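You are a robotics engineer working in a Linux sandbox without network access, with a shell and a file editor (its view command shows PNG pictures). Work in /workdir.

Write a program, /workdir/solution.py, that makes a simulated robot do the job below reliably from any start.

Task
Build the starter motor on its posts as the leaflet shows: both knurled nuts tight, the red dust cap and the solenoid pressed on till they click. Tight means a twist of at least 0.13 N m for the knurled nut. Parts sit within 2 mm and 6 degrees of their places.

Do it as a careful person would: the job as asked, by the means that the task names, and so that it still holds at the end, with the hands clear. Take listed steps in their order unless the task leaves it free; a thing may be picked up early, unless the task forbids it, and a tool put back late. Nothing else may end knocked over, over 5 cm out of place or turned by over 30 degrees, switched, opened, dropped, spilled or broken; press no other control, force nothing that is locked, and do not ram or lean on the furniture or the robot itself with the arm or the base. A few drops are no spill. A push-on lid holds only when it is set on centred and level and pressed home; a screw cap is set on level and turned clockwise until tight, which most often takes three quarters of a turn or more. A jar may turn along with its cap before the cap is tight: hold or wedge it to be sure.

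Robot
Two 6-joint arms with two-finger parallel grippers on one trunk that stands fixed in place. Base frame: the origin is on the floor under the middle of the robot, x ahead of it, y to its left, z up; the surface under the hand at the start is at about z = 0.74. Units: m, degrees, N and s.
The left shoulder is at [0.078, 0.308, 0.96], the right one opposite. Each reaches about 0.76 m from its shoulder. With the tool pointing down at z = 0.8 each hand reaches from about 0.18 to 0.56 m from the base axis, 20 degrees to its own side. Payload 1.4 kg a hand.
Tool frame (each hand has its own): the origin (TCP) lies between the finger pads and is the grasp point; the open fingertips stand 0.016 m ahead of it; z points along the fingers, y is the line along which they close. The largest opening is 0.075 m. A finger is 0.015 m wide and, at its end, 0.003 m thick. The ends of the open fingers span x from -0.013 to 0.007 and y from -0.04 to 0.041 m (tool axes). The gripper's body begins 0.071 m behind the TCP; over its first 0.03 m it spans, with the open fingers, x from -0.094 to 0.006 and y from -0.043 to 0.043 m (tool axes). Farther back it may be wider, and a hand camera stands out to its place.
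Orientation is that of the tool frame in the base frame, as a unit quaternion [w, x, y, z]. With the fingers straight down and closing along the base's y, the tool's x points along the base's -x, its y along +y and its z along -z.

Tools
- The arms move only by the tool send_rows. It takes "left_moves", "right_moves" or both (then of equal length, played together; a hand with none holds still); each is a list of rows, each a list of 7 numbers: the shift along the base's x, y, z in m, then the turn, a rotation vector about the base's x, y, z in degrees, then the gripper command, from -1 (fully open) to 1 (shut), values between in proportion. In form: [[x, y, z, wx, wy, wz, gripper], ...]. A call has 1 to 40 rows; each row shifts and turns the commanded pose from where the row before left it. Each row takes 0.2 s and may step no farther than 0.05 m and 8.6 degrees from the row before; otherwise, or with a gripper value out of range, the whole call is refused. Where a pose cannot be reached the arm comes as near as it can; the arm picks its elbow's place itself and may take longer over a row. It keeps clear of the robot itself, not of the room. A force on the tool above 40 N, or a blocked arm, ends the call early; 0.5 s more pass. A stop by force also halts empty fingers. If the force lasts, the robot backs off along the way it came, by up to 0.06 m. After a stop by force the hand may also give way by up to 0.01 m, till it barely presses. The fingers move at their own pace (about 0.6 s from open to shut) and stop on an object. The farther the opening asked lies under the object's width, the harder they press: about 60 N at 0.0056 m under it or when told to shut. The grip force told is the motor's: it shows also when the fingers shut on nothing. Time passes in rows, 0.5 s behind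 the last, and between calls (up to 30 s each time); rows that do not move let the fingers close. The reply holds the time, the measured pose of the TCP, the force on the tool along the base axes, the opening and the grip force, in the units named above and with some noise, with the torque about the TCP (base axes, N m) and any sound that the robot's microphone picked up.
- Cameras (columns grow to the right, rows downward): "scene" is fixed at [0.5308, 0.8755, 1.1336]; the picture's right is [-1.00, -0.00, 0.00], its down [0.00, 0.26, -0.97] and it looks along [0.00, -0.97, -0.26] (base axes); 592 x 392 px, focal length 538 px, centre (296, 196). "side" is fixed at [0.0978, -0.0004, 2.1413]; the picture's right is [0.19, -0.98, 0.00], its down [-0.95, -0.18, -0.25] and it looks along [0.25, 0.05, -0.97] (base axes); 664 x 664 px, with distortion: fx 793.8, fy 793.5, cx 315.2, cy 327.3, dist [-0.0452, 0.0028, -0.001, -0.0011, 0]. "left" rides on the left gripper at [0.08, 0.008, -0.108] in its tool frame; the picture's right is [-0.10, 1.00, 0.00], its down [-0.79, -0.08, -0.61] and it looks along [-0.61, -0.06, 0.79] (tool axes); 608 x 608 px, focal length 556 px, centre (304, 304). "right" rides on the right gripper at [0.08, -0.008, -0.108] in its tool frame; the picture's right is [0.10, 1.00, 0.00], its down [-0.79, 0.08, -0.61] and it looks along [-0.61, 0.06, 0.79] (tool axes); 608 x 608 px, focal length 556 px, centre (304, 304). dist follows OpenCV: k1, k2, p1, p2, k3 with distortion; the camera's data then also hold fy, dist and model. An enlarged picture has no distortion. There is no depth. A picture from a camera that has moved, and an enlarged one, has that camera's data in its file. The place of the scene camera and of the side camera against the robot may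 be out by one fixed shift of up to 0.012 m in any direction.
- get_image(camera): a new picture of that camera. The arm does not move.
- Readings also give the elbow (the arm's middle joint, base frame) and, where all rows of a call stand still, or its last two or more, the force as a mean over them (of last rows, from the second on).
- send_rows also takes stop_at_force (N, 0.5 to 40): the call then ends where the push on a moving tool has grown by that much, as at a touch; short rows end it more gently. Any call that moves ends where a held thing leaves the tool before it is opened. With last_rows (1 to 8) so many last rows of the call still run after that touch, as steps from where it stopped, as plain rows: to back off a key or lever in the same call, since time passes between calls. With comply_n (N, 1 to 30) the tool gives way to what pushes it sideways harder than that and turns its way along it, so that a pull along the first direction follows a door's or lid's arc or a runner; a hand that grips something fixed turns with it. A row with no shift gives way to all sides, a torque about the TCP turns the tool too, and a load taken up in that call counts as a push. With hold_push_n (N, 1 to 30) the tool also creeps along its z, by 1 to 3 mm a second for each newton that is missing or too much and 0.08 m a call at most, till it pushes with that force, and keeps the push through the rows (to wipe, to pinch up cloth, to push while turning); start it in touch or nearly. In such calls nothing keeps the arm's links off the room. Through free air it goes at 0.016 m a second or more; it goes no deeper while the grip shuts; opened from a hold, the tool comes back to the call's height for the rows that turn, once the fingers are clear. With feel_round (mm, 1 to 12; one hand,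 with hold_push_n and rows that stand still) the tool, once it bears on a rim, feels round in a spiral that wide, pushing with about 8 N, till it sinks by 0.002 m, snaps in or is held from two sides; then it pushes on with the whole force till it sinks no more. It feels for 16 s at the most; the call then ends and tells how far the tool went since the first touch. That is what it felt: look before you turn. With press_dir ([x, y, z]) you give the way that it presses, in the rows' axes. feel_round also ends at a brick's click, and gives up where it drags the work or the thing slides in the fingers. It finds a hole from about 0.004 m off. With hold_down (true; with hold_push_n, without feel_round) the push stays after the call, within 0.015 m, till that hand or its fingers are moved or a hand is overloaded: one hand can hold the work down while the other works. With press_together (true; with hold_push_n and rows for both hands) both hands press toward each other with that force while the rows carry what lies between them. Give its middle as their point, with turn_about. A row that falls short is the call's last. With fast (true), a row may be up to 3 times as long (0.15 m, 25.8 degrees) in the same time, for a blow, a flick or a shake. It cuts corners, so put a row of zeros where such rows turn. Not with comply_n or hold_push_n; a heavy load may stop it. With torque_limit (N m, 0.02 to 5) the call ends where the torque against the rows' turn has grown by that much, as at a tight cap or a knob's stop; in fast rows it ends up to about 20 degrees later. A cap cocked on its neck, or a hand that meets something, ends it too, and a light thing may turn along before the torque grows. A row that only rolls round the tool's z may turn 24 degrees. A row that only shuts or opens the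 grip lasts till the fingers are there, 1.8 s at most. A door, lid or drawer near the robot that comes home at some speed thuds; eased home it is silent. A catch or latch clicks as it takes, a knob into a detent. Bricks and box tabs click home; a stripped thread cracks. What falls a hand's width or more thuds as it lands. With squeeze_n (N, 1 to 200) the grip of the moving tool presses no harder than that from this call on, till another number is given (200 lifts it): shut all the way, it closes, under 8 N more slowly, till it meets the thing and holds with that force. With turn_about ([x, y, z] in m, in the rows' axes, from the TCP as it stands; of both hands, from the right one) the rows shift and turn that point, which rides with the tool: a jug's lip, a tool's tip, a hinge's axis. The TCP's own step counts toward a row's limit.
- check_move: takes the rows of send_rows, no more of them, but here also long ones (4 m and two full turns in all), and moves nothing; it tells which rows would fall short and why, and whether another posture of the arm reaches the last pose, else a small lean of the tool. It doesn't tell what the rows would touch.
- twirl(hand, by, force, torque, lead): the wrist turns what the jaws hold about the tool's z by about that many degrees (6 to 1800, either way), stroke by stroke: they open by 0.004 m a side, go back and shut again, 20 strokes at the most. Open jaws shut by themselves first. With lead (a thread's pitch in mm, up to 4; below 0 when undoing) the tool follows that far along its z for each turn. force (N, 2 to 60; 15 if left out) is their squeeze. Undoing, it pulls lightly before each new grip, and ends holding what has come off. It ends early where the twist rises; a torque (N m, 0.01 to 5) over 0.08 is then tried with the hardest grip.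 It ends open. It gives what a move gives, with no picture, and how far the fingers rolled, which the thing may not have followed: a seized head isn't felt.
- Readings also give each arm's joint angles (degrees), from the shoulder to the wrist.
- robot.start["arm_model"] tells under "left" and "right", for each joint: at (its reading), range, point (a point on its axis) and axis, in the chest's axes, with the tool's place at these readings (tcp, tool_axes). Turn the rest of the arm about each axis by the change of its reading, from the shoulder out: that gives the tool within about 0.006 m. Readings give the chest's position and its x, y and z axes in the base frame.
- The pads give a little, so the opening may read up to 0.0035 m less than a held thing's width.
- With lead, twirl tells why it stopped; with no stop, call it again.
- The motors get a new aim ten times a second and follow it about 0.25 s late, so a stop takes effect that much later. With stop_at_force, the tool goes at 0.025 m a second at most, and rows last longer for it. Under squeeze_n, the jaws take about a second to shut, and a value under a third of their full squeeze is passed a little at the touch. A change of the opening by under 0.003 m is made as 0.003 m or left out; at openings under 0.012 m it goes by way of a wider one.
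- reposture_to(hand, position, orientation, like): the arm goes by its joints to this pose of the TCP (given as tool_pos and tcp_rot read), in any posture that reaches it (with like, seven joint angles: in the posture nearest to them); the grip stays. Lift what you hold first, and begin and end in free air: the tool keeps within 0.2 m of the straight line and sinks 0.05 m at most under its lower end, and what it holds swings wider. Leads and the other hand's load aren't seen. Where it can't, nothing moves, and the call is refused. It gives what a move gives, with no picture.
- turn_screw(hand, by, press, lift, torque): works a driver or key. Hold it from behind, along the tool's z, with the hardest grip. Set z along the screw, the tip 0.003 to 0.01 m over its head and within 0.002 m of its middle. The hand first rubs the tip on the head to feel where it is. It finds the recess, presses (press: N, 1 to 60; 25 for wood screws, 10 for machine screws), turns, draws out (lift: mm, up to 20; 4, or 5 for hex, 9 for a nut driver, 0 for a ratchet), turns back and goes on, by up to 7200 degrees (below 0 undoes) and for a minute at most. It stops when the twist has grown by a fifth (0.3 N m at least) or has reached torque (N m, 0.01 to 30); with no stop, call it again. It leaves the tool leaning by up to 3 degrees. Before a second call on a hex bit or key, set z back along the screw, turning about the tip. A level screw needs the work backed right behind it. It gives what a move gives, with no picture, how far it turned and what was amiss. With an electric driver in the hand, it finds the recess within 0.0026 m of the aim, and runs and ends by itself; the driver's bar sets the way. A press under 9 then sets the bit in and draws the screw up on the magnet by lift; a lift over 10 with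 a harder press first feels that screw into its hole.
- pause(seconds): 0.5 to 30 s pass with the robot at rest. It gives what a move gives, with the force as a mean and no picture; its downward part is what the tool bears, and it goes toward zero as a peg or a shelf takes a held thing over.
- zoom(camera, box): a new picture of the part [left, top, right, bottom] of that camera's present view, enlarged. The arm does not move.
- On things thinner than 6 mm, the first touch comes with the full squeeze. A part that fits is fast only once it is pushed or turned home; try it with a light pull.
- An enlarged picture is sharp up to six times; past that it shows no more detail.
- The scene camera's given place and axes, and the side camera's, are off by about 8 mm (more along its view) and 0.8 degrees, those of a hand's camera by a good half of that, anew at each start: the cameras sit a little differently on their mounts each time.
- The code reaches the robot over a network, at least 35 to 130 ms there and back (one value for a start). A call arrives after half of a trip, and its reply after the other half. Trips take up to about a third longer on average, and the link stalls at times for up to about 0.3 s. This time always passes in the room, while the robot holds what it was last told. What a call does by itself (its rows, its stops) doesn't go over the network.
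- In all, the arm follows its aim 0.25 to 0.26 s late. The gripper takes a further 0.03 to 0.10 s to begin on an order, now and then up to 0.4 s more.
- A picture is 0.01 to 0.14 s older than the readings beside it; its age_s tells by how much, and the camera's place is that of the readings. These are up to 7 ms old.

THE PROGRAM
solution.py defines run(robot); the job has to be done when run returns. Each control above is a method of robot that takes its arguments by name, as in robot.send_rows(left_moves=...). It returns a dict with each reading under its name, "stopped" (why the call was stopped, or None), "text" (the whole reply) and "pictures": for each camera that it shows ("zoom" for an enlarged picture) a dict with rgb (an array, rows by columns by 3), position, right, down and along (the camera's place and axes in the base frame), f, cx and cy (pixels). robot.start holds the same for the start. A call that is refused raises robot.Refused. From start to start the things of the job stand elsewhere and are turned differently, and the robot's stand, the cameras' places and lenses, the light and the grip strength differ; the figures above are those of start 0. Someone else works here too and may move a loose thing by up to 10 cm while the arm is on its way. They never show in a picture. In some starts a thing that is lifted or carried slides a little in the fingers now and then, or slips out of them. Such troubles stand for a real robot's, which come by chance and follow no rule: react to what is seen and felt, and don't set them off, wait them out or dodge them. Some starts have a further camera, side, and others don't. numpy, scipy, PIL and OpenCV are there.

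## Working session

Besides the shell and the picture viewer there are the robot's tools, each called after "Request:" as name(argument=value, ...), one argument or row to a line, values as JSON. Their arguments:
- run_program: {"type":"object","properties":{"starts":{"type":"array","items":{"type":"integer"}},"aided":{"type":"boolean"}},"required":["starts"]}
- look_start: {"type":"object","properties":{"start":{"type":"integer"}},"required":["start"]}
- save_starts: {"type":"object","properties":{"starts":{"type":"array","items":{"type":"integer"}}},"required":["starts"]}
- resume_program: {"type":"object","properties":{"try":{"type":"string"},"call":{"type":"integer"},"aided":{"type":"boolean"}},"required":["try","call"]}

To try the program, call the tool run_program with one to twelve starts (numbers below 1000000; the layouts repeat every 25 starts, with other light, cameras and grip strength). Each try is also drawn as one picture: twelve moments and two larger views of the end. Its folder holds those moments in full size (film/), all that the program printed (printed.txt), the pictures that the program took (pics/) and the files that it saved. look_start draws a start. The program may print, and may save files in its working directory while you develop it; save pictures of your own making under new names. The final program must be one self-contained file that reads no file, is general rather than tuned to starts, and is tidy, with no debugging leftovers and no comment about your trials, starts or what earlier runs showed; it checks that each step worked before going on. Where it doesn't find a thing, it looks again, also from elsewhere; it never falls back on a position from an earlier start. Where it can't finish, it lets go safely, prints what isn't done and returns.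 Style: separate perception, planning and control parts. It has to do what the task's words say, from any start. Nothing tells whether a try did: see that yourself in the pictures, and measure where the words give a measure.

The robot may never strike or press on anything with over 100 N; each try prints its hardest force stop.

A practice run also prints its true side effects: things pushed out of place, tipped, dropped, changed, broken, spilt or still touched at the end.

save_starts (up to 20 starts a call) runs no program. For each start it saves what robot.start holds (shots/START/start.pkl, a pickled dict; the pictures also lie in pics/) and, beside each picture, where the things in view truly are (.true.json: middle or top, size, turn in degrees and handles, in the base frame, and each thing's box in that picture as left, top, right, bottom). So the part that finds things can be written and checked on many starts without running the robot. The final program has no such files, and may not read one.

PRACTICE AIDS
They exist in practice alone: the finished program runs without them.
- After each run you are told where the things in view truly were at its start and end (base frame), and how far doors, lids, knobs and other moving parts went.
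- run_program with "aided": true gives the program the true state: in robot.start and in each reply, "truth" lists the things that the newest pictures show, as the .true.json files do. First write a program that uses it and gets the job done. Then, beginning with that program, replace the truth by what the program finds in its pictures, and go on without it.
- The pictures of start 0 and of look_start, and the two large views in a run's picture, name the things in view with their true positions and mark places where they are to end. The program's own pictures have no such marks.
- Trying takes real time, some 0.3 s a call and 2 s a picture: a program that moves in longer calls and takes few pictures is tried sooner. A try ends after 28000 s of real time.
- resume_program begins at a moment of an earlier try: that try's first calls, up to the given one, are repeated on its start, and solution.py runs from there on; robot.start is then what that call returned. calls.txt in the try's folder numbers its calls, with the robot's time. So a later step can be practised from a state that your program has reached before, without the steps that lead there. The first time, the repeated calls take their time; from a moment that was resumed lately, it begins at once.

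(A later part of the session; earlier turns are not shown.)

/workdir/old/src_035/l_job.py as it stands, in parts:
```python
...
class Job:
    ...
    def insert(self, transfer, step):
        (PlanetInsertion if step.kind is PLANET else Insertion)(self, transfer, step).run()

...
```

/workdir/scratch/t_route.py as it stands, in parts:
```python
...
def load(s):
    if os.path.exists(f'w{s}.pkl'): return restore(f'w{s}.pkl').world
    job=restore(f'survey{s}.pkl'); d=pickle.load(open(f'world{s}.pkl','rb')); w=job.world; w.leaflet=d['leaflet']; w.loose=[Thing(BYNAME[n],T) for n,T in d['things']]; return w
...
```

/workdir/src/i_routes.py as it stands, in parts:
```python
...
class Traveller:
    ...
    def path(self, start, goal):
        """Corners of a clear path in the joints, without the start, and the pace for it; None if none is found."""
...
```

```bash
cd /workdir && cat src/n_handling.py src/h_grasps.py
```

```text
from mm_scout import *


class Skill:
    """Something that one hand does in the course of a transfer."""

    def __init__(self, job, hand):
        self.rig, self.sight, self.mover, self.world = job.rig, job.sight, job.mover, job.world
        self.hand, self.arm = hand, job.rig.arms[hand]

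    @property
    def tool(self):
        return self.rig.tool(self.hand)

    def release(self, opening, way):
        self.arm.exit = [self.tool[:3, 3] + way]
        self.rig.let_go(self.hand, opening)
        self.rig.go_straight(self.hand, raised(self.tool, way), 0.012)
        self.arm.exit = []


class Picking(Skill):
    """Takes up a loose part."""

    def __init__(self, job, transfer):
        super().__init__(job, transfer.hand)
        self.site, self.take, self.thing = transfer.source, transfer.take, transfer.source.thing
        self.grip, self.planned = self.site.grips.tools[self.take.index], self.site.tools(self.take.index)

    @property
    def goal(self):
        return self.thing.T @ self.grip

    def locate(self):
        """Measures the part from where the hand's camera is."""
        thing, kind = self.thing, self.thing.kind
        view = self.sight.picture(self.hand, thing.middle, kind.shape.radius + 15 * MM)
        occluders = self.world.bodies(without=thing)
        fit = self.sight.measure_thing(thing, view, 10)
        turned = refined(kind, fit.T, [view], occluders, stiffness((2, 2, 0.7), (2, 2, 10)))
        if gap(turned.T, fit.T)[1] > 10 and support(kind, turned, [view], occluders) > 1.08 * support(kind, fit, [view], occluders):
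            fit = turned
        note("locate", [view], [(kind.shape, fit.seen_at)], fit=fit, moved=motion_between(thing.T, fit.T, thing.middle), paint=round(painted(kind, fit, [view], occluders), 2))
        if fit.score < 0.35 or credit_for(kind, fit, [view], occluders) < 0.27:
            self.world.doubt(thing)
            raise Lost(kind, thing.middle, "is not where it was")
        thing.T, self.arm.fix = fit.T, fit.T @ inv(fit.seen_at[0])

    def inspect(self):
        thing, skin = self.thing, self.thing.kind.shape.skin

        def preference(lines):
            length = np.linalg.norm(lines, axis=1)
            return 4 * length + np.abs(lines[:, 2] / length + 0.75)

        if not self.mover.look_from(self.hand, apply(thing.T, skin[::len(skin) // 20 + 1]), (0.18, 0.23, 0.3), preference,
                                    self.world.bodies(without=thing)):
            raise Stuck(f"the {thing.kind.name} can't be seen")
        self.locate()

    def approach(self):
        """Brings the open hand to the start of its way in, measuring the part from as near as it can."""
        hand, take = self.hand, self.take
        nearer = [raised(self.goal, unit(take.way) * d) for d in np.arange(min(np.linalg.norm(take.way), 0.05), 0.012, -0.005)]
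        shares = [self.sight.would_show(hand, tool, take.opening, self.thing) for tool in nearer]
        self.mover.make_room(hand, [self.goal, raised(self.goal, take.way)])
        if max(shares) < 0.5:
            self.inspect()
        self.mover.go_to(hand, raised(self.goal, take.way), take.opening)
        self.arm.exit = [self.tool[:3, 3]]
        if max(shares) >= 0.5:
            lookout = next(tool for tool, share in zip(nearer, shares) if share > max(shares) - 0.1)
            if gap(lookout, self.tool)[0] > 8 * MM:
                self.rig.go_straight(hand, lookout, 0.02, rest=1, free=True)
            self.locate()
        distance, angle = gap(self.goal, self.planned)
        if distance > 9 * MM or angle > 12:
            raise Stuck(f"the {self.thing.kind.name} lies otherwise than was planned for")

    def feel_ground(self):
        """Sets the open fingertips lightly on the ground round the part, to learn how high the hand truly is."""
        rig, hand, arm = self.rig, self.hand, self.arm
        spot = self.thing.middle - EZ * self.thing.kind.height / 2

        def over_ground(tool):
            return apply(tool, gripper_points(np.array([arm.width]))[0])[:, 2].min() - spot[2]

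        sink = jacobian(hand, rig.joints(hand), spot)[2, 1]
        rig.go_straight(hand, raised(self.goal, -EZ * (over_ground(self.goal) + 3 * MM)), 0.006, rest=1)
        for _ in range(4):
            before = over_ground(self.tool)
            rig.step_joints(hand, SHOULDER_JOINT * 3 * MM / -sink, rest=1)
            error = over_ground(self.tool)
            note("touch", before=before / MM, error=error / MM, strain=arm.strain)
            if before - error < 0.7 * MM and arm.strain[1] > 0.25:
                break
        line = spot - apply(self.tool, self.rig.calibration.mount(hand)[:3, 3])
        arm.fix = shifted(arm.fix, line / -line[2] * np.clip(error + 0.2 * MM, -3.5 * MM, 3.5 * MM))
        rig.go_straight(hand, self.goal, 0.006, rest=2, free=True)

    def run(self):
        rig, hand, arm, thing, take, grips = self.rig, self.hand, self.arm, self.thing, self.take, self.site.grips
        self.approach()
        rig.go_straight(hand, raised(self.goal, unit(take.way) * 4 * MM), 0.015, rest=2, free=True)
        if grips.shallow[take.index]:
            self.feel_ground()
        tolerances = (1.0, 1.0, 0.4, 3, 3, 4) if grips.shallow[take.index] else (1.3, 1.3, 1.0, 2, 2, 3)
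        rig.settle(hand, self.goal, EZ * 13 * MM, tolerances, 7)
        note("at grip", miss=motion_between(self.tool, self.goal, self.goal[:3, 3]))
        rig.shut(hand, thing.kind.squeeze)
        note("shut", width=arm.width, miss=motion_between(self.tool, self.goal, self.goal[:3, 3]))
        width = grips.width[take.index]
        if abs(arm.width - width + 1.2 * MM) > 3.5 * MM or arm.width < 0.4 * width:
            self.release(take.opening, take.way)
            raise Stuck(f"the grip has missed the {thing.kind.name}")
        held = inv(self.tool) @ thing.T
        arm.hold(Load(thing.kind, shifted(held, EY * (inv(self.grip) - held)[1, 3]), grips.listed[grips.group[take.index]]))
        self.world.loose.remove(thing)
        lifted = raised(self.tool, EZ * self.site.headroom)
        arm.exit = [lifted[:3, 3], lifted[:3, 3] + take.carry]
        rig.go_straight(hand, lifted, 0.008)
        rig.go_straight(hand, raised(lifted, take.carry), 0.015)
        arm.exit = []


class Placing(Skill):
    """Puts down what a hand holds."""

    def __init__(self, job, transfer):
        super().__init__(job, transfer.hand)
        self.site, self.give, self.load = transfer.target, transfer.give, self.arm.load
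        self.planned = self.site.tools(self.give.index)
        if self.load.kind.flips and (self.planned @ self.load.T)[:3, 2] @ self.site.T[:3, 2] < 0:
            self.load.T = self.load.T @ end_for_end(self.load.kind)

    def tool_for(self, T):
        """The tool pose that has the part at a pose, turned about its axis as near as it can be to the plan."""
        tools = T @ spins(np.arange(0, 360, self.load.kind.period or 2)) @ inv(self.load.T)
        return tools[np.einsum("nij,ij->n", tools[:, :3, :3], self.planned[:3, :3]).argmax()]


class SettingDown(Placing):
    """Sets a part down on the board, to be gripped anew."""

    def run(self):
        rig, hand, arm, give = self.rig, self.hand, self.arm, self.give
        goal = self.tool_for(self.site.T)
        above = raised(goal, EZ * self.site.headroom)
        self.mover.make_room(hand, [goal, raised(above, give.carry)])
        self.mover.go_to(hand, raised(above, give.carry))
        arm.exit = [above[:3, 3], self.tool[:3, 3]]
        rig.go_straight(hand, above, 0.012, rest=2, free=True)
        rig.settle(hand, above, self.load.middle, (4, 4, 3, 1.5, 1.5, 5), 2)
        rig.go_straight(hand, raised(goal, -EZ * 2 * MM), 0.004, rest=1)
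        sink = jacobian(hand, rig.joints(hand), apply(goal, self.load.middle))[2, 1]
        for _ in range(5):
            before = self.tool[2, 3]
            rig.step_joints(hand, SHOULDER_JOINT * 3 * MM / -sink, rest=1)
            note("set", over=(self.tool[2, 3] - goal[2, 3]) / MM, strain=arm.strain)
            if before - self.tool[2, 3] < MM and arm.strain[1] > 0.25:
                break
        self.world.loose.append(Thing(self.load.kind, come_to_rest(self.world, self.load.kind, self.tool @ self.load.T)))
        self.release(give.opening, give.way)
from g_world import *

SPIN_STEP = 15
TYPICAL_SQUEEZE_COST = 0.3
# A planet has to stand out so far under the fingertips to catch its pin before they meet the ring's rim.
PLANET_LEAD = 4.8 * MM


def leaning_tool(azimuth, tilt):
    """Tool axes with the fingers leaning from straight down toward a heading, closing level."""
    z = heading(azimuth) * math.sin(math.radians(tilt)) - EZ * math.cos(math.radians(tilt))
    y = heading(azimuth + 90)
    return np.column_stack([cross(y, z), y, z])


def spins(turns):
    poses = np.tile(np.eye(4), (len(turns), 1, 1))
    poses[:, :3, :3] = Rotation.from_euler("z", np.reshape(turns, (-1, 1)), degrees=True).as_matrix()
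    return poses


def symmetries(kind):
    """The motions that leave a part looking the same."""
    turns = spins(np.arange(0, 360, kind.period or SPIN_STEP))
    return np.concatenate([turns, end_for_end(kind) @ turns]) if kind.flips else turns


def end_for_end(kind):
    return pose(turn(EX, 180), EZ * kind.height)


# An aim of the tool at a hold is a row of: its turn about the part's axis, its tilt, a point of its pads (mm from their
# middle, and from their tips), and the height on the part (mm) that this point is put at.
def usual_aims(kind, hold):
    span = hold.z1 - hold.z0
    heights = np.arange(hold.z0 - 4, hold.z1 + 6, 1.5) if span < 15 else np.linspace(hold.z0 + 4, hold.z1 - 4, 6)
    turns = [a for a in hold.turns or range(0, 360, SPIN_STEP) if a < (kind.period or 1)]
    aims = list(itertools.product(turns, range(-130, 141, 10), [0], [5] + [13] * (span > 11), heights))
    if kind is NUT:
        aims += itertools.product([0], (-140, -130, -120, 120, 130, 140), [0], [2.5], heights)
    if kind is PLANET:
        aims += itertools.product([0], range(-45, -9, 5), [-4.8], [0], [hold.z1 - 2.3])
    return np.array(aims, float)


def random_aims(hold, seed, count=20000):
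    rng = np.random.default_rng(seed)
    turns = rng.choice(hold.turns, count) if hold.turns else rng.uniform(0, 360, count)
    return np.c_[turns, rng.uniform((-180, -4, 0.3, hold.z0 - 2), (180, 4, 9, hold.z1 + 2), (count, 4))]


def aimed_tools(hold, aims):
    """The poses of the tool, in the part's frame, for some aims at a hold."""
    turns, tilt, aside, depth, height = aims.T
    tools = np.tile(np.eye(4), (len(aims), 1, 1))
    tools[:, :3, :3] = Rotation.from_euler("y", 180 - tilt[:, None], degrees=True).as_matrix()
    tools[:, :3, 3] = (np.r_[hold.at, 0] + np.outer(height, EZ) - tools[:, :3, 0] * aside[:, None]
                       - tools[:, :3, 2] * (16 - depth[:, None])) * MM
    return spins(turns) @ tools


def pad_contact(hold, aims):
    """Length (mm) and middle height of the line along which the pads touch a hold, allowing for a small miss."""
    _, tilt, aside, depth, height = aims.T[..., None]
    heights, lengths = np.arange(hold.z0 + 0.25, hold.z1, 0.5), []
    sin, cos = np.sin(np.radians(tilt)), np.cos(np.radians(tilt))
    for miss in (-1.5, 1.5, 0):
        x, z = aside - miss * cos - (heights - height) * sin, 16 - depth + miss * sin - (heights - height) * cos
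        front, back = (np.interp(z, FINGER_SECTIONS[::-1, 0], FINGER_SECTIONS[::-1, k]) for k in (1, 2))
        touching = (np.abs(z) < 16) & (x < front) & (x > np.maximum(back, -12))
        lengths.append(0.5 * touching.sum(1))
    return np.min(lengths, 0), touching @ heights / np.maximum(touching.sum(1), 1)


# A way to hold a part: the tool's pose in the part's frame, its cost, the width and the height at which the pads bear,
# the tool's tilt, and whether only the corners of the fingers hold.
Grip = namedtuple("Grip", "tool cost width contact tilt shallow")


def least_contact(kind, hold):
    return min(1.2 if kind is PLANET else 3.5 if kind.grams > 12 else 2.5, hold.z1 - hold.z0 - 0.8)


def grips_at(kind, hold, aims, least):
    """The grips for those of some aims at a hold that give a least length (mm) of contact."""
    length, height = pad_contact(hold, aims)
    tools, width = aimed_tools(hold, aims), hold.width * MM
    good = length >= least
    if good.any():
        good[good] = Obstacles([(kind.shape, np.eye(4))]).clearance(tools[good], width + 2 * MM, width + 4 * MM, enough=MM) > 0.3 * MM
    _, tilt, _, depth, _ = aims.T
    cost = (1 + kind.grams / 140) * (2 / np.maximum(length, 1) - 0.08) + 0.15 * (depth < 10) + 0.4 * bool(hold.at[1] and not hold.turns)
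    return [Grip(tools[k], cost[k], width, height[k] * MM, tilt[k], depth[k] == 0) for k in np.flatnonzero(good)]


class Grips:
    """Some grips on a kind of part, as arrays. Each makes a group with those that differ only by the part's symmetry."""

    def __init__(self, kind, grips, taken=False):
        motions, self.taken = symmetries(kind), taken
        self.listed, self.groups, self.group = grips, len(grips), np.repeat(np.arange(len(grips)), len(motions))
        tools, self.cost, self.width, self.contact, self.tilt, self.shallow = (np.array(column)[self.group] for column in zip(*grips))
        self.tools = np.tile(motions, (len(grips), 1, 1)) @ tools


@functools.lru_cache(2)
def grips_of(kind):
    return Grips(kind, [grip for hold in kind.holds for grip in grips_at(kind, hold, usual_aims(kind, hold), least_contact(kind, hold))])


class Load(Thing):
    """A part in a hand: its pose in the tool frame, and the grip that it was taken with."""

    def __init__(self, kind, T, grip):
        super().__init__(kind, T)
        self.grip, self.width = grip, grip.width

    def grips(self):
        """The grip as it is now."""
        return Grips(self.kind, [self.grip._replace(tool=inv(self.T), cost=0.0)], taken=True)


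def raised(tools, by):
    tools = np.array(tools)
    tools[..., :3, 3] += by
    return tools


def raised_along(tool, shifts):
    return raised(np.tile(tool, (len(shifts), 1, 1)), shifts)


def comes_from_above(tools):
    return (np.abs(tools[:, 2, 1]) < 0.55) & (tools[:, 2, 2] < 0.2)


def reach_cost(hand, tools):
    """How awkward tool poses are for an arm; infinite where it can't take them."""
    q, margin = solve_joints(hand, tools)
    cost = 2.0 / np.maximum(margin, 1) + 0.3 * (np.abs(q[:, 4] - 90) / 60) ** 2 + 0.1 * (q[:, 5] / 100) ** 2
    cost += (np.maximum(55 - q[:, 2], 0) / 16) ** 2
    room = trunk_gap(hand, tools)
    return np.where((margin > 4.5) & (room > 3 * MM), cost + 0.5 * (room < 18 * MM), np.inf)


# How the hand comes to a part or leaves it: the grip used, how far above the pose the part is let go, the opening,
# the straight way of the open hand into free air, and that of the hand with the part once it has lifted it free.
Access = namedtuple("Access", "cost index lift opening way carry")


def headroom(world, thing, T):
    """How far a part has to rise from a pose to come free of any holder, or of the motor, that it is in."""
    skin = apply(T, thing.kind.shape.skin)
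    middle = apply(T, thing.kind.shape.middle)[:2]
    points = np.vstack([apply(at, shape.skin) for shape, at in [(HOLDERS, world.bench), *world.motor()]])
    around = np.linalg.norm(points[:, :2] - middle, axis=1) < min(thing.kind.shape.girth, np.linalg.norm(skin[:, :2] - middle, axis=1).max()) + MM
    return max(points[around, 2].max(initial=0) - skin[:, 2].min() + 5 * MM, 10 * MM)


class Setting:
    """A part, and all that is in the way of a hand that moves it."""

    def __init__(self, world, thing):
        self.world, self.thing, self.others = world, thing, Obstacles(world.bodies(without=thing) + [(MOUNT, np.eye(4))])


class Site:
    """A pose of a part, and what each grip costs there. The costs are guesses until they have been checked.

    At a tight site, as on the motor, the hand keeps only a little distance from other things."""

    def __init__(self, setting, T, step=None, grips=None, tight=False):
        self.setting, self.world, self.thing, self.others = setting, setting.world, setting.thing, setting.others
        self.T, self.up, self.step, self.grips = T, T[2, :3], step, grips or grips_of(self.thing.kind)
        self.headroom = (step.gates[0].height - step.seat[2] + 12) * MM if step else headroom(self.world, self.thing, T)
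        self.lifts = np.unique(np.linspace(0, step.slide if step else 0, 8).round()) * MM
        if self.thing.kind is PLANET and step:
            self.lifts = self.lifts[-1:]
        self.tight = tight or self.world.on_motor(apply(T, self.thing.kind.shape.middle))
        self.least, self.margins = (0.7 * MM, (2.0, 4.0)) if self.tight else (2.5 * MM, (5.0, 9.0))
        self.checked, self.costs = {}, {hand: self.guess(hand) for hand in HANDS}

    def tools(self, rows):
        return self.T @ self.grips.tools[rows]

    def guess(self, hand):
        tools, kind = self.T @ self.grips.tools, self.thing.kind
        cost = np.full(len(tools), np.inf)
        least, most = self.step.tilts if self.step else ANY_TILT
        rows = np.flatnonzero(comes_from_above(tools) & (self.grips.tilt >= least) & (self.grips.tilt <= most))
        if self.step and kind is PLANET:
            rows = rows[self.grips.shallow[rows]]
            rows = rows[transformed(tools[rows], gripper_points(self.grips.width[rows]))[..., 2].min(1) > self.T[2, 3] + PLANET_LEAD]
        cost[rows] = reach_cost(hand, tools[rows]) * (1 + self.grips.shallow[rows])
        if not self.step and not self.grips.taken:
            rows = np.flatnonzero(np.isfinite(cost) & self.grips.shallow)
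            cost[rows[~self.can_touch_down(tools[rows])]] = np.inf
        rows = np.flatnonzero(np.isfinite(cost))
        cost[rows] += 0.5 * reach_cost(hand, raised(tools[rows], EZ * self.headroom))
        above_ground = ground_clearance(self.world, tools[rows], self.grips.width[rows] + 10 * MM)
        cost[rows] += np.where(above_ground > 1.4 * MM, 2 * MM / np.maximum(above_ground, MM) - 0.05, np.inf)
        for side, failed in self.world.failed_tools:
            alike = (np.einsum("nij,ij->n", tools[:, :3, :3], failed[:3, :3]) > 2.8) & (np.linalg.norm(tools[:, :3, 3] - failed[:3, 3], axis=1) < 0.025)
            cost += 0.7 * alike * (side == hand)
        lever = np.abs(self.grips.contact - kind.height / 2) * math.hypot(*self.T[:2, 2])
        return cost + 1.5 * np.abs(tools[:, 2, 1]) + lever * kind.grams * 0.12 + TYPICAL_SQUEEZE_COST

    def can_touch_down(self, tools):
        """Whether the fingertips can be set on the ground round a part that lies flat, with nothing else touching."""
        world, middle = self.world, apply(self.T, self.thing.kind.shape.middle)
        level = world.ground(middle)
        if abs(self.T[2, 2]) < 0.99 or middle[2] - level > 8 * MM or not len(tools):
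            return np.zeros(len(tools), bool)
        points = transformed(tools, gripper_points(np.full(len(tools), 30 * MM)))
        sink = points[..., 2].min(1) - level
        heights = points[..., 2] - sink[:, None]
        free = (heights > world.ground(points, 7 * MM) - 0.1 * MM) & ((heights > level + MM) | (world.ground(points, -3 * MM) >= level))
        return free.all(1) & (self.others.clearance(raised(tools, -np.outer(sink, EZ)), 16 * MM, 30 * MM, enough=3 * MM) > 2 * MM)

    def best_of_groups(self, hand):
        return self.costs[hand].reshape(self.grips.groups, -1).min(1)

    def check(self, hand, group):
        """The best access with a grip of a group, or None where checking it has made it dearer."""
        rows = np.flatnonzero((self.grips.group == group) & np.isfinite(self.costs[hand]))
        rows = rows[np.argsort(self.costs[hand][rows])]
        if (hand, rows[0]) in self.checked:
            return self.checked[hand, rows[0]]
        rows = np.array([k for k in rows[:8] if (hand, k) not in self.checked])
        widths = self.grips.width[rows]
        least, margins = self.least, self.margins
        best = {}
        for lift, margin in itertools.product(self.lifts[::-1], margins):
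            live = np.array([(lift, margin) == (self.lifts[-1], margins[0]) or k in best for k in rows])
            openings = np.minimum(widths[live] + 2 * margin * MM, FULL_OPENING)
            room = self.others.clearance(raised(self.tools(rows[live]), EZ * lift), widths[live], openings, enough=8 * MM)
            for k, opening, space in zip(rows[live], openings, room):
                cost = least / max(space, 1e-4) * 1.5 + 1.2 * lift / max(self.lifts[-1], 15 * MM) + 0.1 * (margin == margins[0])
                if space > least and (k not in best or cost < best[k][0]):
                    best[k] = cost, lift, opening
        for k in rows:
            ways = self.ways_out(hand, k, *best[k][1:]) if k in best else None
            self.costs[hand][k] += np.inf if ways is None else best[k][0] - TYPICAL_SQUEEZE_COST
            self.checked[hand, k] = None if ways is None else Access(self.costs[hand][k], k, *best[k][1:], *ways)
        return None

    def ways_out(self, hand, index, lift, opening):
        """The ways into free air of the open hand and of the hand with the part, or None."""
        tool, width, shape = self.tools(index), self.grips.width[index], self.thing.kind.shape
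        way = way_out(hand, raised(tool, EZ * lift), opening, [self.others, Obstacles([(shape, self.T)])])
        rising = raised_along(tool, np.outer(np.linspace(lift, self.headroom, 6)[1:], EZ))
        if way is None or self.others.clearance(rising, width, width, enough=2 * MM).min() < 0.8 * MM:
            return None
        carry = way_out(hand, rising[-1], width, [self.others], (shape, inv(self.grips.tools[index])))
        return None if carry is None else (way, carry)


def way_out(hand, tool, opening, obstacles, load=None):
    """The shortest straight way that takes a hand into free air: up, back along its fingers, or aslant."""
    closing, back = tool[:3, 1], -tool[:3, 2]
    lengths = np.array([4, 10, 18, 28, 40, 55, 70, 85, 100, 120, 140, 160]) * MM
    aside = unit(cross(closing, EZ))
    for direction in [unit(EZ - closing[2] * closing), back, unit(back + EZ)] + [unit(EZ + k * aside) for k in (1, -1)]:
        tools = raised_along(tool, np.outer(lengths, direction))
        room = np.min([some.clearance(tools, opening, opening, load) for some in obstacles], 0)
        good = np.minimum.accumulate(room) > (2.5 if load else 0.7) * MM
        good &= np.minimum.accumulate(solve_joints(hand, tools)[1]) > 3
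        good &= (np.minimum.accumulate(room[::-1])[::-1] > 11 * MM) & (lengths > 25 * MM)
        if good.any():
            return direction * lengths[good.argmax()]
    return None


def spare_grips(site):
    """Grips for a loose part that is hard to get at: those of very many, drawn at random, that fit where it lies."""
    kind, fitting = site.thing.kind, []
    for hold, seed in itertools.product(kind.holds, range(8)):
        aims, least = random_aims(hold, seed), least_contact(kind, hold) * (0.6 if site.tight and kind.grams < 12 else 1)
        tools, opening = site.T @ aimed_tools(hold, aims), (hold.width + 2 * site.margins[0]) * MM
        rows = np.flatnonzero(comes_from_above(tools))
        rows = rows[np.isfinite(np.minimum(*(reach_cost(hand, tools[rows]) for hand in HANDS)))][:3000]
        rows = rows[pad_contact(hold, aims[rows])[0] >= least][:1500]
        rows = rows[ground_clearance(site.world, tools[rows], opening) > 1.4 * MM]
        if len(rows):
            rows = rows[site.others.clearance(tools[rows], hold.width * MM, opening, enough=3 * MM) > site.least]
            fitting += grips_at(kind, hold, aims[rows[:25]], least) if len(rows) else []
    return fitting and Grips(kind, fitting)


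class InHand:
    """The start of a route for a part that a hand holds already."""

    def __init__(self, world, hand, load):
        self.setting, self.hand, self.grips, self.up = Setting(world, load), hand, load.grips(), -load.T[2, :3]

    def best_of_groups(self, hand):
        return np.array([0.0 if hand == self.hand else np.inf])

    def check(self, hand, group):
        return True


Transfer = namedtuple("Transfer", "cost hand source target take give")


def transfer_costs(source, target):
    style = source.grips.cost.reshape(source.grips.groups, -1)[:, 0]
    return np.array([style + source.best_of_groups(hand) + target.best_of_groups(hand) for hand in HANDS])


def best_transfer(source, target, at_most=np.inf):
    """The cheapest way to carry a part from one site to another in one grip."""
    while True:
        costs = transfer_costs(source, target)
        side, group = np.unravel_index(costs.argmin(), costs.shape)
        if not costs[side, group] < at_most:
            return None
        give = target.check(HANDS[side], group)
        take = give and source.check(HANDS[side], group)
        if take:
            return Transfer(costs[side, group], HANDS[side], source, target, take, give)
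```

```bash
cd /workdir && python3 - <<'E'
import cv2,numpy as np
d='runs/041_start47/n/'
ims=[cv2.imread(d+n) for n in('067_load.jpg','075_after.jpg')]
cv2.imwrite('scratch/v1.png',np.vstack(ims))
import pickle
L=pickle.load(open('runs/041_start47/log.pkl','rb'))
np.set_printoptions(precision=1,suppress=True,linewidth=200)
for e in L:
    r=e['reply']
    if 'right_width' in r and 166<r['t']<200: print(e['n'],e['call'],r['t'],np.array(r['right_tool_pos'])*1000,r['right_width'],r['right_wrist_force'],r.get('stopped'),r.get('heard'),[ (k,len(v)) for k,v in e['kw'].items() if 'moves' in k])
E
```

```text
Traceback (most recent call last):
  File "<stdin>", line 6, in <module>
ModuleNotFoundError: No module named 'f_calibration'
```

```bash
cd /workdir && cat > tools/calls.py <<'E'
"""calls.py RUNFOLDER hand t0 t1 : the calls of a run in a span of time"""
import sys,pickle,numpy as np
sys.path.insert(0,'/workdir/src')
L=pickle.load(open('/workdir/runs/'+sys.argv[1]+'/log.pkl','rb')); h=sys.argv[2]; a,b=map(float,sys.argv[3:5])
np.set_printoptions(precision=1,suppress=True,linewidth=200)
for e in L:
    r=e['reply']
    if h+'_width' in r and a<r['t']<b:
        st=e['aims'] and e['aims'][h][0]-np.delete(r[h+'_joint angles'],2)
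        print(e['n'],e['call'][:6],r['t'],np.array(r[h+'_tool_pos'])*1000,'w',r[h+'_width'],'F',r[h+'_wrist_force'],'aim-q',st,r.get('stopped') or '',r.get('heard') or '',[(k[0],len(v)) for k,v in e['kw'].items() if 'moves' in k])
E
python3 tools/calls.py 041_start47 right 166 200; sed -n 1,162p src/d_parts.py | grep -n -i -A6 "^PINION\|^STEPS\|^Step\|^Gate" | cut -c1-200 | head -70
```

```text
74 send_r 166.1 [426.5 104.  849.4] w 0.0213 F [-3.6, -1.9, -0.7] aim-q [ 0.2  0.7 -0.6  0.   0.3  0.5]   [('r', 2)]
77 send_r 167.6 [425.6 102.9 844. ] w 0.0213 F [-0.7, -1.4, -1.2] aim-q [ 0.2  1.  -0.6  0.1  0.3  0.1]   [('r', 2)]
78 send_r 168.6 [425.4 103.3 842.9] w 0.0213 F [-1.1, -1.3, -0.6] aim-q [ 0.2  0.9 -0.6  0.3  0.3  0.1]   [('r', 2)]
79 send_r 170.1 [426.3 104.3 832.7] w 0.0213 F [-2.9, -2.5, -0.6] aim-q [ 0.1  1.  -0.5 -0.  -0.3 -0.9]   [('r', 4)]
80 send_r 171.1 [426.3 104.3 832.6] w 0.0213 F [-2.0, -1.4, 0.5] aim-q [ 0.1  1.2 -0.5 -0.  -0.3 -0.9]   [('r', 2)]
81 send_r 172.1 [426.3 104.4 832.3] w 0.0213 F [-2.8, -1.8, 1.2] aim-q [ 0.1  1.3 -0.5  0.1 -0.3 -1. ]   [('r', 2)]
82 send_r 173.0 [426.3 104.7 831.8] w 0.0213 F [-2.8, -3.2, 0.7] aim-q [ 0.1  1.2 -0.5  0.2 -0.3 -1.1]   [('r', 2)]
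83 send_r 174.0 [426.5 104.2 831.3] w 0.0213 F [-1.0, -1.6, 2.6] aim-q [ 0.1  0.8  0.2 -0.7  0.  -0.6]   [('r', 2)]
84 send_r 175.2 [428.  102.7 834.5] w 0.0213 F [3.5, 5.6, -11.0] aim-q [-0.2 -3.4 -0.7  1.9 -1.7  0.2]   [('r', 3)]
87 send_r 179.8 [ 308.9 -392.7 1032.6] w 0.0216 F [1.6, 0.0, -4.5] aim-q [ 0.2 -1.5 -1.2  1.2  0.3  0.5]  thud, thud, thud, thud [('r', 16)]
88 send_r 181.4 [ 309.  -392.8 1032.6] w 0.0216 F [2.7, -0.5, -4.1] aim-q [ 0.2 -1.5 -1.3  1.2  0.3  0.5]   [('l', 4)]
90 send_r 185.4 [ 308.9 -392.8 1032.5] w 0.0216 F [2.1, -0.2, -3.7] aim-q [ 0.2 -1.5 -1.3  1.2  0.3  0.5]   [('l', 15)]
91 send_r 191.6 [ 311.  -392.7 1026.1] w 0.0216 F [0.2, 0.4, -5.1] aim-q [ 0.1 -2.2 -2.1  2.1  0.5  0.5]   [('r', 1)]
92 send_r 196.1 [393.7  64.8 846.9] w 0.0219 F [0.1, 0.4, -5.0] aim-q [ 0.2 -1.6 -0.7 -2.2  0.8 -0.5]   [('r', 16)]
94 send_r 198.3 [385.4  56.6 891.9] w 0.0219 F [0.7, -2.1, -8.4] aim-q [ 0.1 -3.1 -1.1 -1.4  1.1 -0.4]   [('r', 4)]
83:PINION = Kind("pinion drive", [Tube(13, 0, 14, "dark", 5.3, rough=1.2), Tube(18, 14, 34, "brass", 5.3, (0.4, 0.4)),
84-                               Tube(11, 34, 42, "dark", 5.25, (0, 0.3, 0, 1.5))],
85-              [Hold(22, 34, 42), Hold(36, 14, 34)], 180)
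86-FORK = Kind("shift fork", fork_solids(),
87-            [Hold(7.55, 4.3, 16, (0, -3.5), (90,)), Hold(7.55, 4.3, 16, (0, 3.5), (270,)),
88-             Hold(12.2, 4.3, 16, (3.5, 0), (0,)), Hold(12.2, 4.3, 16, (-3.5, 0), (180,))], 5, period=360,
89-            lying_tilt=0)
--
137:Gate = namedtuple("Gate", "height lead play on_base", defaults=(False,))
138-# A step of the leaflet. seat: x, y, z (mm) and turn of the part in the bench frame. slide: how far above its seat
139-# the part is guided well enough to be let go. base: an earlier part, with play of its own, that this one goes onto.
140-# tilts: how the tool may lean against the part's axis.
141-ANY_TILT = -180, 180
142:Step = namedtuple("Step", "kind seat gates slide base tilts", defaults=(None, ANY_TILT))
143:STEPS = [Step(PINION, (0, 0, 11, 0), [Gate(40, 14, 1.7)], 22),
144-         Step(FORK, (0, -27.8, 46, -90), [Gate(58.7, 4, 0.9), Gate(52.5, 0, 1.3)], 8),
145-         Step(RING, (0, 0, 54, 0), [Gate(63, 0, 2.0)], 4),
146-         Step(CARRIER, (0, 0, 3, 0), [Gate(57.2, 0, 2.2)], 36),
147-         *[Step(PLANET, (*heading(a)[:2] * PIN_CIRCLE, 62, 0), [Gate(74, 0, 1.5, True), Gate(70, 0, 0.9, True)], 10, CARRIER,
148-                (-45, -10)) for a in THIRDS],
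149-         Step(COVER, (0, 0, 71, 0), [Gate(74, 0, 1.8)], 0),
```

View /workdir/scratch/v1.png

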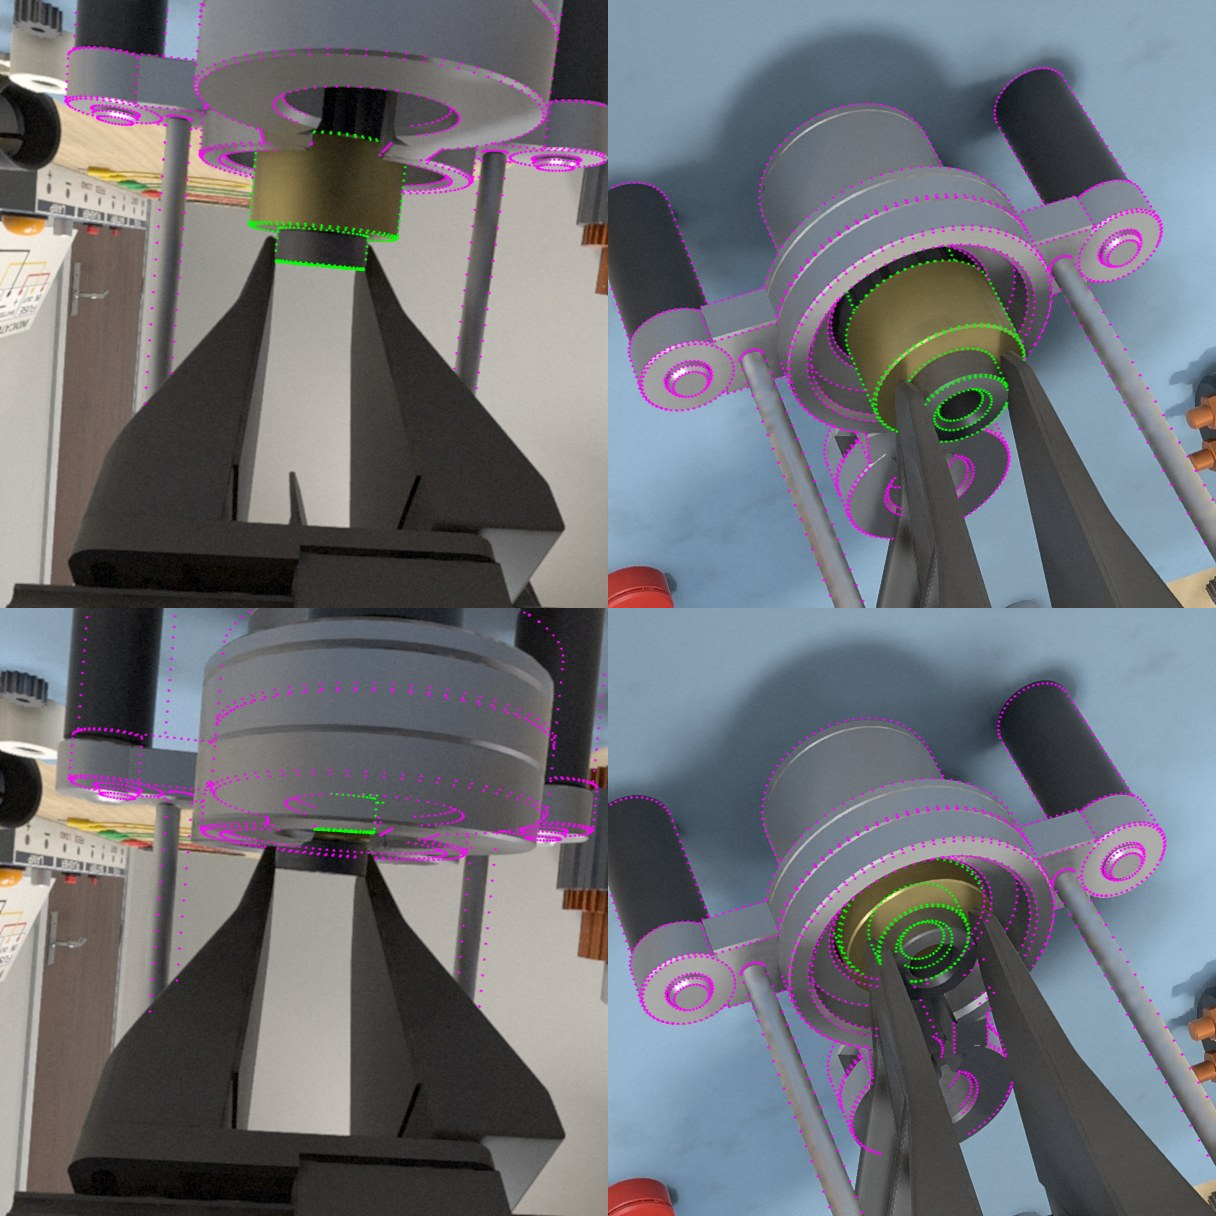

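```bash
cd /workdir && sed -n 1,82p src/d_parts.py; sed -n 128,162p src/d_parts.py; grep -n "FINGER_SECTIONS" -A8 src/c_solids.py src/g_world.py | head -90
```

```text
from c_solids import *
from collections import namedtuple

TABLE_HEIGHT, BOARD_THICKNESS = 0.74, 12 * MM
BOARD_HALF, BOARD_MIDDLE = np.array([0.15, 0.275]), np.array([24.7, -14.85, -0.8]) * MM
STUD, SEAT, PIN_CIRCLE = 38.0, -58.0, 13.7
FULL_OPENING = 75 * MM
FINGER_SECTIONS = np.array([(16, 5.4, -5.45, 2.7), (5.5, 5.6, -14.9, 4.35), (-14.5, 7.4, -28.9, 6.55),
                            (-36, 7.4, -51.4, 15.6), (-51.5, 7.4, -77.4, 22), (-71, 7.4, -96, 25)])


def finger_shape(side):
    """A finger in the tool frame, its pad at y = 0. Each section gives z, front x, back x and thickness."""
    outlines = [[(front, 0, z), (front, side * thick, z), (back, side * thick, z), (back, 0, z)]
                for z, front, back, thick in FINGER_SECTIONS]
    return Shape([Block(a, b, "black") for a, b in zip(outlines, outlines[1:])])


FINGERS = {side: finger_shape(side) for side in (-1, 1)}
GRIPPER_BODY = Shape([box(-95, 7, -46, 46, -91, -67, "black"), box(-93, -73, -16, 16, -112, -91, "black"),
                      Tube(29, -195, -91, "black", at=(-44, 0))])
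CAMERA_BODY = Shape([box(-20, 76, -12, 12, -131, -119, "black"),
                     Block(*([(x, y, z) for x, z in ((89, -105), (104, -120), (85, -139), (70, -124))]
                             for y in (-22, 22)), "black")])


def gripper_bodies(tool, width):
    return [(FINGERS[side], tool @ pose(p=EY * side * width / 2)) for side in (-1, 1)] + [(GRIPPER_BODY, tool)]


def housing_shape():
    """The housing on its posts. Its frame is the bench frame: z up from the board along the motor's axis."""
    slot, seat_slot, seat = (-90, 27), (90, 45), (0, SEAT)
    solids = [Tube(32, 53, 63, "steel", 26.25, (0.4, 0.5, 0, 1.2), notch=slot),
              Tube(32, 43, 53, "steel", 19.75, (0.5, 0.4), notch=slot),
              Tube(26.25, 43, 54, "steel", 18.55, (0, 0, 0, 1.2), notch=slot),
              Tube(22.4, 7.6, 43, "steel", 18.55, (1,)), Tube(18.55, 7.6, 11, "steel", 5.5),
              Tube(23, 54, 63, "steel", 11.35, (0.4, 0.4, 0, 1.2), at=seat, notch=seat_slot),
              Tube(23, 43, 54, "steel", 5.6, (0.5, 0.4), at=seat, notch=seat_slot),
              Tube(9.9, -0.8, 43, "black", at=(0, -64))]
    for k in (-1, 1):
        post = (k * 53, 0)
        solids += [Tube(2.9, 54, 170, "steel", bevels=(0, 1), at=(k * STUD, 0)), Tube(9.9, -0.8, 43, "black", at=post),
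                   Tube(10.95, 43, 54, "steel", 5.4, (0.4, 0.4), at=post),
                   Tube(5, 43, 56, "steel", bevels=(0, 1), at=post),
                   box(k * 30, k * 46, -9.05, 9.05, 43, 54, "steel"), box(k * 6.6, k * 15.5, -41, -28, 43, 62.7, "steel")]
    return Shape(solids, slot=SLOT)


SLOT = box(-6.55, 6.55, -56, -16, 45, 63.5, "steel")
HOUSING = housing_shape()
BOARD_TOP = Shape([box(-150, 150, -275, 275, -1.2, -1, "board").placed(pose(p=BOARD_MIDDLE))])

# A place to grip: its width and extent along the part's axis (mm), where its middle lies in the tool's x and y
# (mm), and the turns about the part's axis at which it exists (None: all round).
Hold = namedtuple("Hold", "width z0 z1 at turns", defaults=((0, 0), None))


class Kind:
    """A kind of part. period is the turn after which it looks the same (0: any); flips: the same upside down."""

    def __init__(self, name, solids, holds, grams, period=0, flips=False, squeeze=40, stands=True, lying_tilt=90):
        self.name, self.shape, self.holds = name, Shape(solids), holds
        self.grams, self.period, self.flips, self.squeeze = grams, period, flips, squeeze
        self.stands, self.lying_tilt = stands, lying_tilt
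        self.height = self.shape.skin[:, 2].max()


def fork_solids():
    solids = [box(-12, 31.5, -4, 4, 0, 4.3, "white"), box(-0.25, 7.3, -6.1, 6.1, 4.3, 16, "white"),
              prism([(-11.8, 8.2), (-11.8, -8.2), (-15.7, -3.65), (-15.7, 3.65)], 0, 4.3, "white")]
    for k in (-1, 1):
        solids += [prism([(-31.5, k * 15.1), (-19.5, k * 15.1), (-22.7, k * 11.6), (-31.5, k * 11.6)], 0, 4.3, "white"),
                   prism([(-19.5, k * 15.1), (-11.8, k * 8.2), (-15.7, k * 3.65), (-22.7, k * 11.6)], 0, 4.3, "white")]
    return solids


def walls(width, z0, z1, radius):
    return [Hold(width, z0, z1, (0, k * radius)) for k in (-1, 1)]


QUARTERS, THIRDS = (0, 90, 180, 270), (0, 120, 240)
                + [Tube(3.3, 65.5, 73, "copper", at=(k * 10, 0)) for k in (-1, 1)], [Hold(42, 0, 48)], 300, period=180, squeeze=60)
HOLDERS = Shape([Tube(13.7, -0.8, top, "white", 5.5, (0, 0.5, 0, 0.8), at=at) for at, top in (((133.2, -80.3), 40.7), ((124.5, 120.1), 20.7))])
LEAFLET = Shape([Block(*([(x + dx, y, z) for x, y, z in ((0, -210, 2), (0, 210, 2), (149, 210, 259), (149, -210, 259))]
                         for dx in (4, 0)), "white")])
KINDS = (PINION, FORK, RING, CARRIER, PLANET, COVER, ARMATURE, FRAME, BRUSH_PLATE, BRACKET, CAP, NUT, PLUNGER, SPRING,
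         SOLENOID)

# A tight spot on a part's way down: the height of its foot there, the height on the part that meets the spot, the
# play (all mm), and whether the spot belongs to the step's base rather than to the housing.
Gate = namedtuple("Gate", "height lead play on_base", defaults=(False,))
# A step of the leaflet. seat: x, y, z (mm) and turn of the part in the bench frame. slide: how far above its seat
# the part is guided well enough to be let go. base: an earlier part, with play of its own, that this one goes onto.
# tilts: how the tool may lean against the part's axis.
ANY_TILT = -180, 180
Step = namedtuple("Step", "kind seat gates slide base tilts", defaults=(None, ANY_TILT))
STEPS = [Step(PINION, (0, 0, 11, 0), [Gate(40, 14, 1.7)], 22),
         Step(FORK, (0, -27.8, 46, -90), [Gate(58.7, 4, 0.9), Gate(52.5, 0, 1.3)], 8),
         Step(RING, (0, 0, 54, 0), [Gate(63, 0, 2.0)], 4),
         Step(CARRIER, (0, 0, 3, 0), [Gate(57.2, 0, 2.2)], 36),
         *[Step(PLANET, (*heading(a)[:2] * PIN_CIRCLE, 62, 0), [Gate(74, 0, 1.5, True), Gate(70, 0, 0.9, True)], 10, CARRIER,
                (-45, -10)) for a in THIRDS],
         Step(COVER, (0, 0, 71, 0), [Gate(74, 0, 1.8)], 0),
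         Step(ARMATURE, (0, 0, 62, 0), [Gate(84, 0, 1.6)], 0),
         Step(FRAME, (0, 0, 63, 0), [Gate(170, 0, 4), Gate(112, 14, 2.2, True), Gate(76, 0, 1.5)], 4, ARMATURE),
         Step(BRUSH_PLATE, (0, 0, 140, 45), [Gate(170, 0, 4), Gate(149, 0, 1.0, True)], 0, ARMATURE),
         Step(BRACKET, (0, 0, 145, 0), [Gate(163, 7, 1.3)], 4),
         Step(CAP, (0, 0, 160, 0), [Gate(169, 0, 1.0)], 0),
         *[Step(NUT, (k * STUD, 0, 159, 0), [Gate(170, 0, 1.2)], 0) for k in (1, -1)],
         Step(PLUNGER, (0, SEAT, 54, 0), [Gate(63, 0, 1.7)], 3),
         Step(SPRING, (0, SEAT, 88.7, 0), [Gate(99.7, 0, 1.9, True)], 4, PLUNGER),
         Step(SOLENOID, (0, SEAT, 63, 0), [Gate(110, 0, 4, True), Gate(88, 0, 2.5, True)], 0, PLUNGER)]


def seat_pose(step):
    return pose(turn(EZ, step.seat[3]), np.array(step.seat[:3]) * MM)
src/g_world.py:120:    front, back, thick = (np.interp(z, FINGER_SECTIONS[::-1, 0], FINGER_SECTIONS[::-1, k]) for k in (1, 2, 3))
src/g_world.py-121-    finger = box_distance(np.maximum(x - front, 0.75 * (back - x)),
src/g_world.py-122-                          np.maximum(shut / MM / 2 - y, y - opened / MM / 2 - thick), np.abs(z + 27.5) - 43.5)
src/g_world.py-123-    body = box_distance(np.abs(x + 44) - 51, y - 46, np.abs(z + 82.5) - 17.5)
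src/g_world.py-124-    motor = box_distance(np.hypot(x + 44, y) - 31, np.abs(z + 150) - 55)
src/g_world.py-125-    camera = np.minimum(box_distance(np.hypot(x - 87, z + 122) - 17, y - 22),
src/g_world.py-126-                        box_distance(np.abs(x - 30) - 50, y - 12, np.abs(z + 125) - 7))
src/g_world.py-127-    sway = 0.028 * np.clip(5 - z, 0, 150)
src/g_world.py-128-    return (np.minimum(np.minimum(finger, body), np.minimum(motor, camera)) - sway) * MM
--
src/g_world.py:134:    front, back, thick = (np.interp(z, FINGER_SECTIONS[::-1, 0], FINGER_SECTIONS[::-1, k]) for k in (1, 2, 3))
src/g_world.py-135-    return np.vstack([np.c_[x, y, z] for x in (front, back) for y in (0 * z, thick)] + [[0, 0, 16], [0, 2.7, 16]]) * MM
src/g_world.py-136-
src/g_world.py-137-
src/g_world.py-138-FINGER_RIMS = finger_rims()
src/g_world.py-139-BODY_CORNERS = np.array([(x, k * y, z) for k in (-1, 0, 1) for x, y, z in (
src/g_world.py-140-    (7, 46, -65), (-95, 46, -65), (-95, 46, -100), (89, 22, -105), (104, 22, -120), (85, 22, -139), (-44, 31, -200),
src/g_world.py-141-    (-75, 0, -200), (-13, 0, -200))]) * MM
src/g_world.py-142-
```

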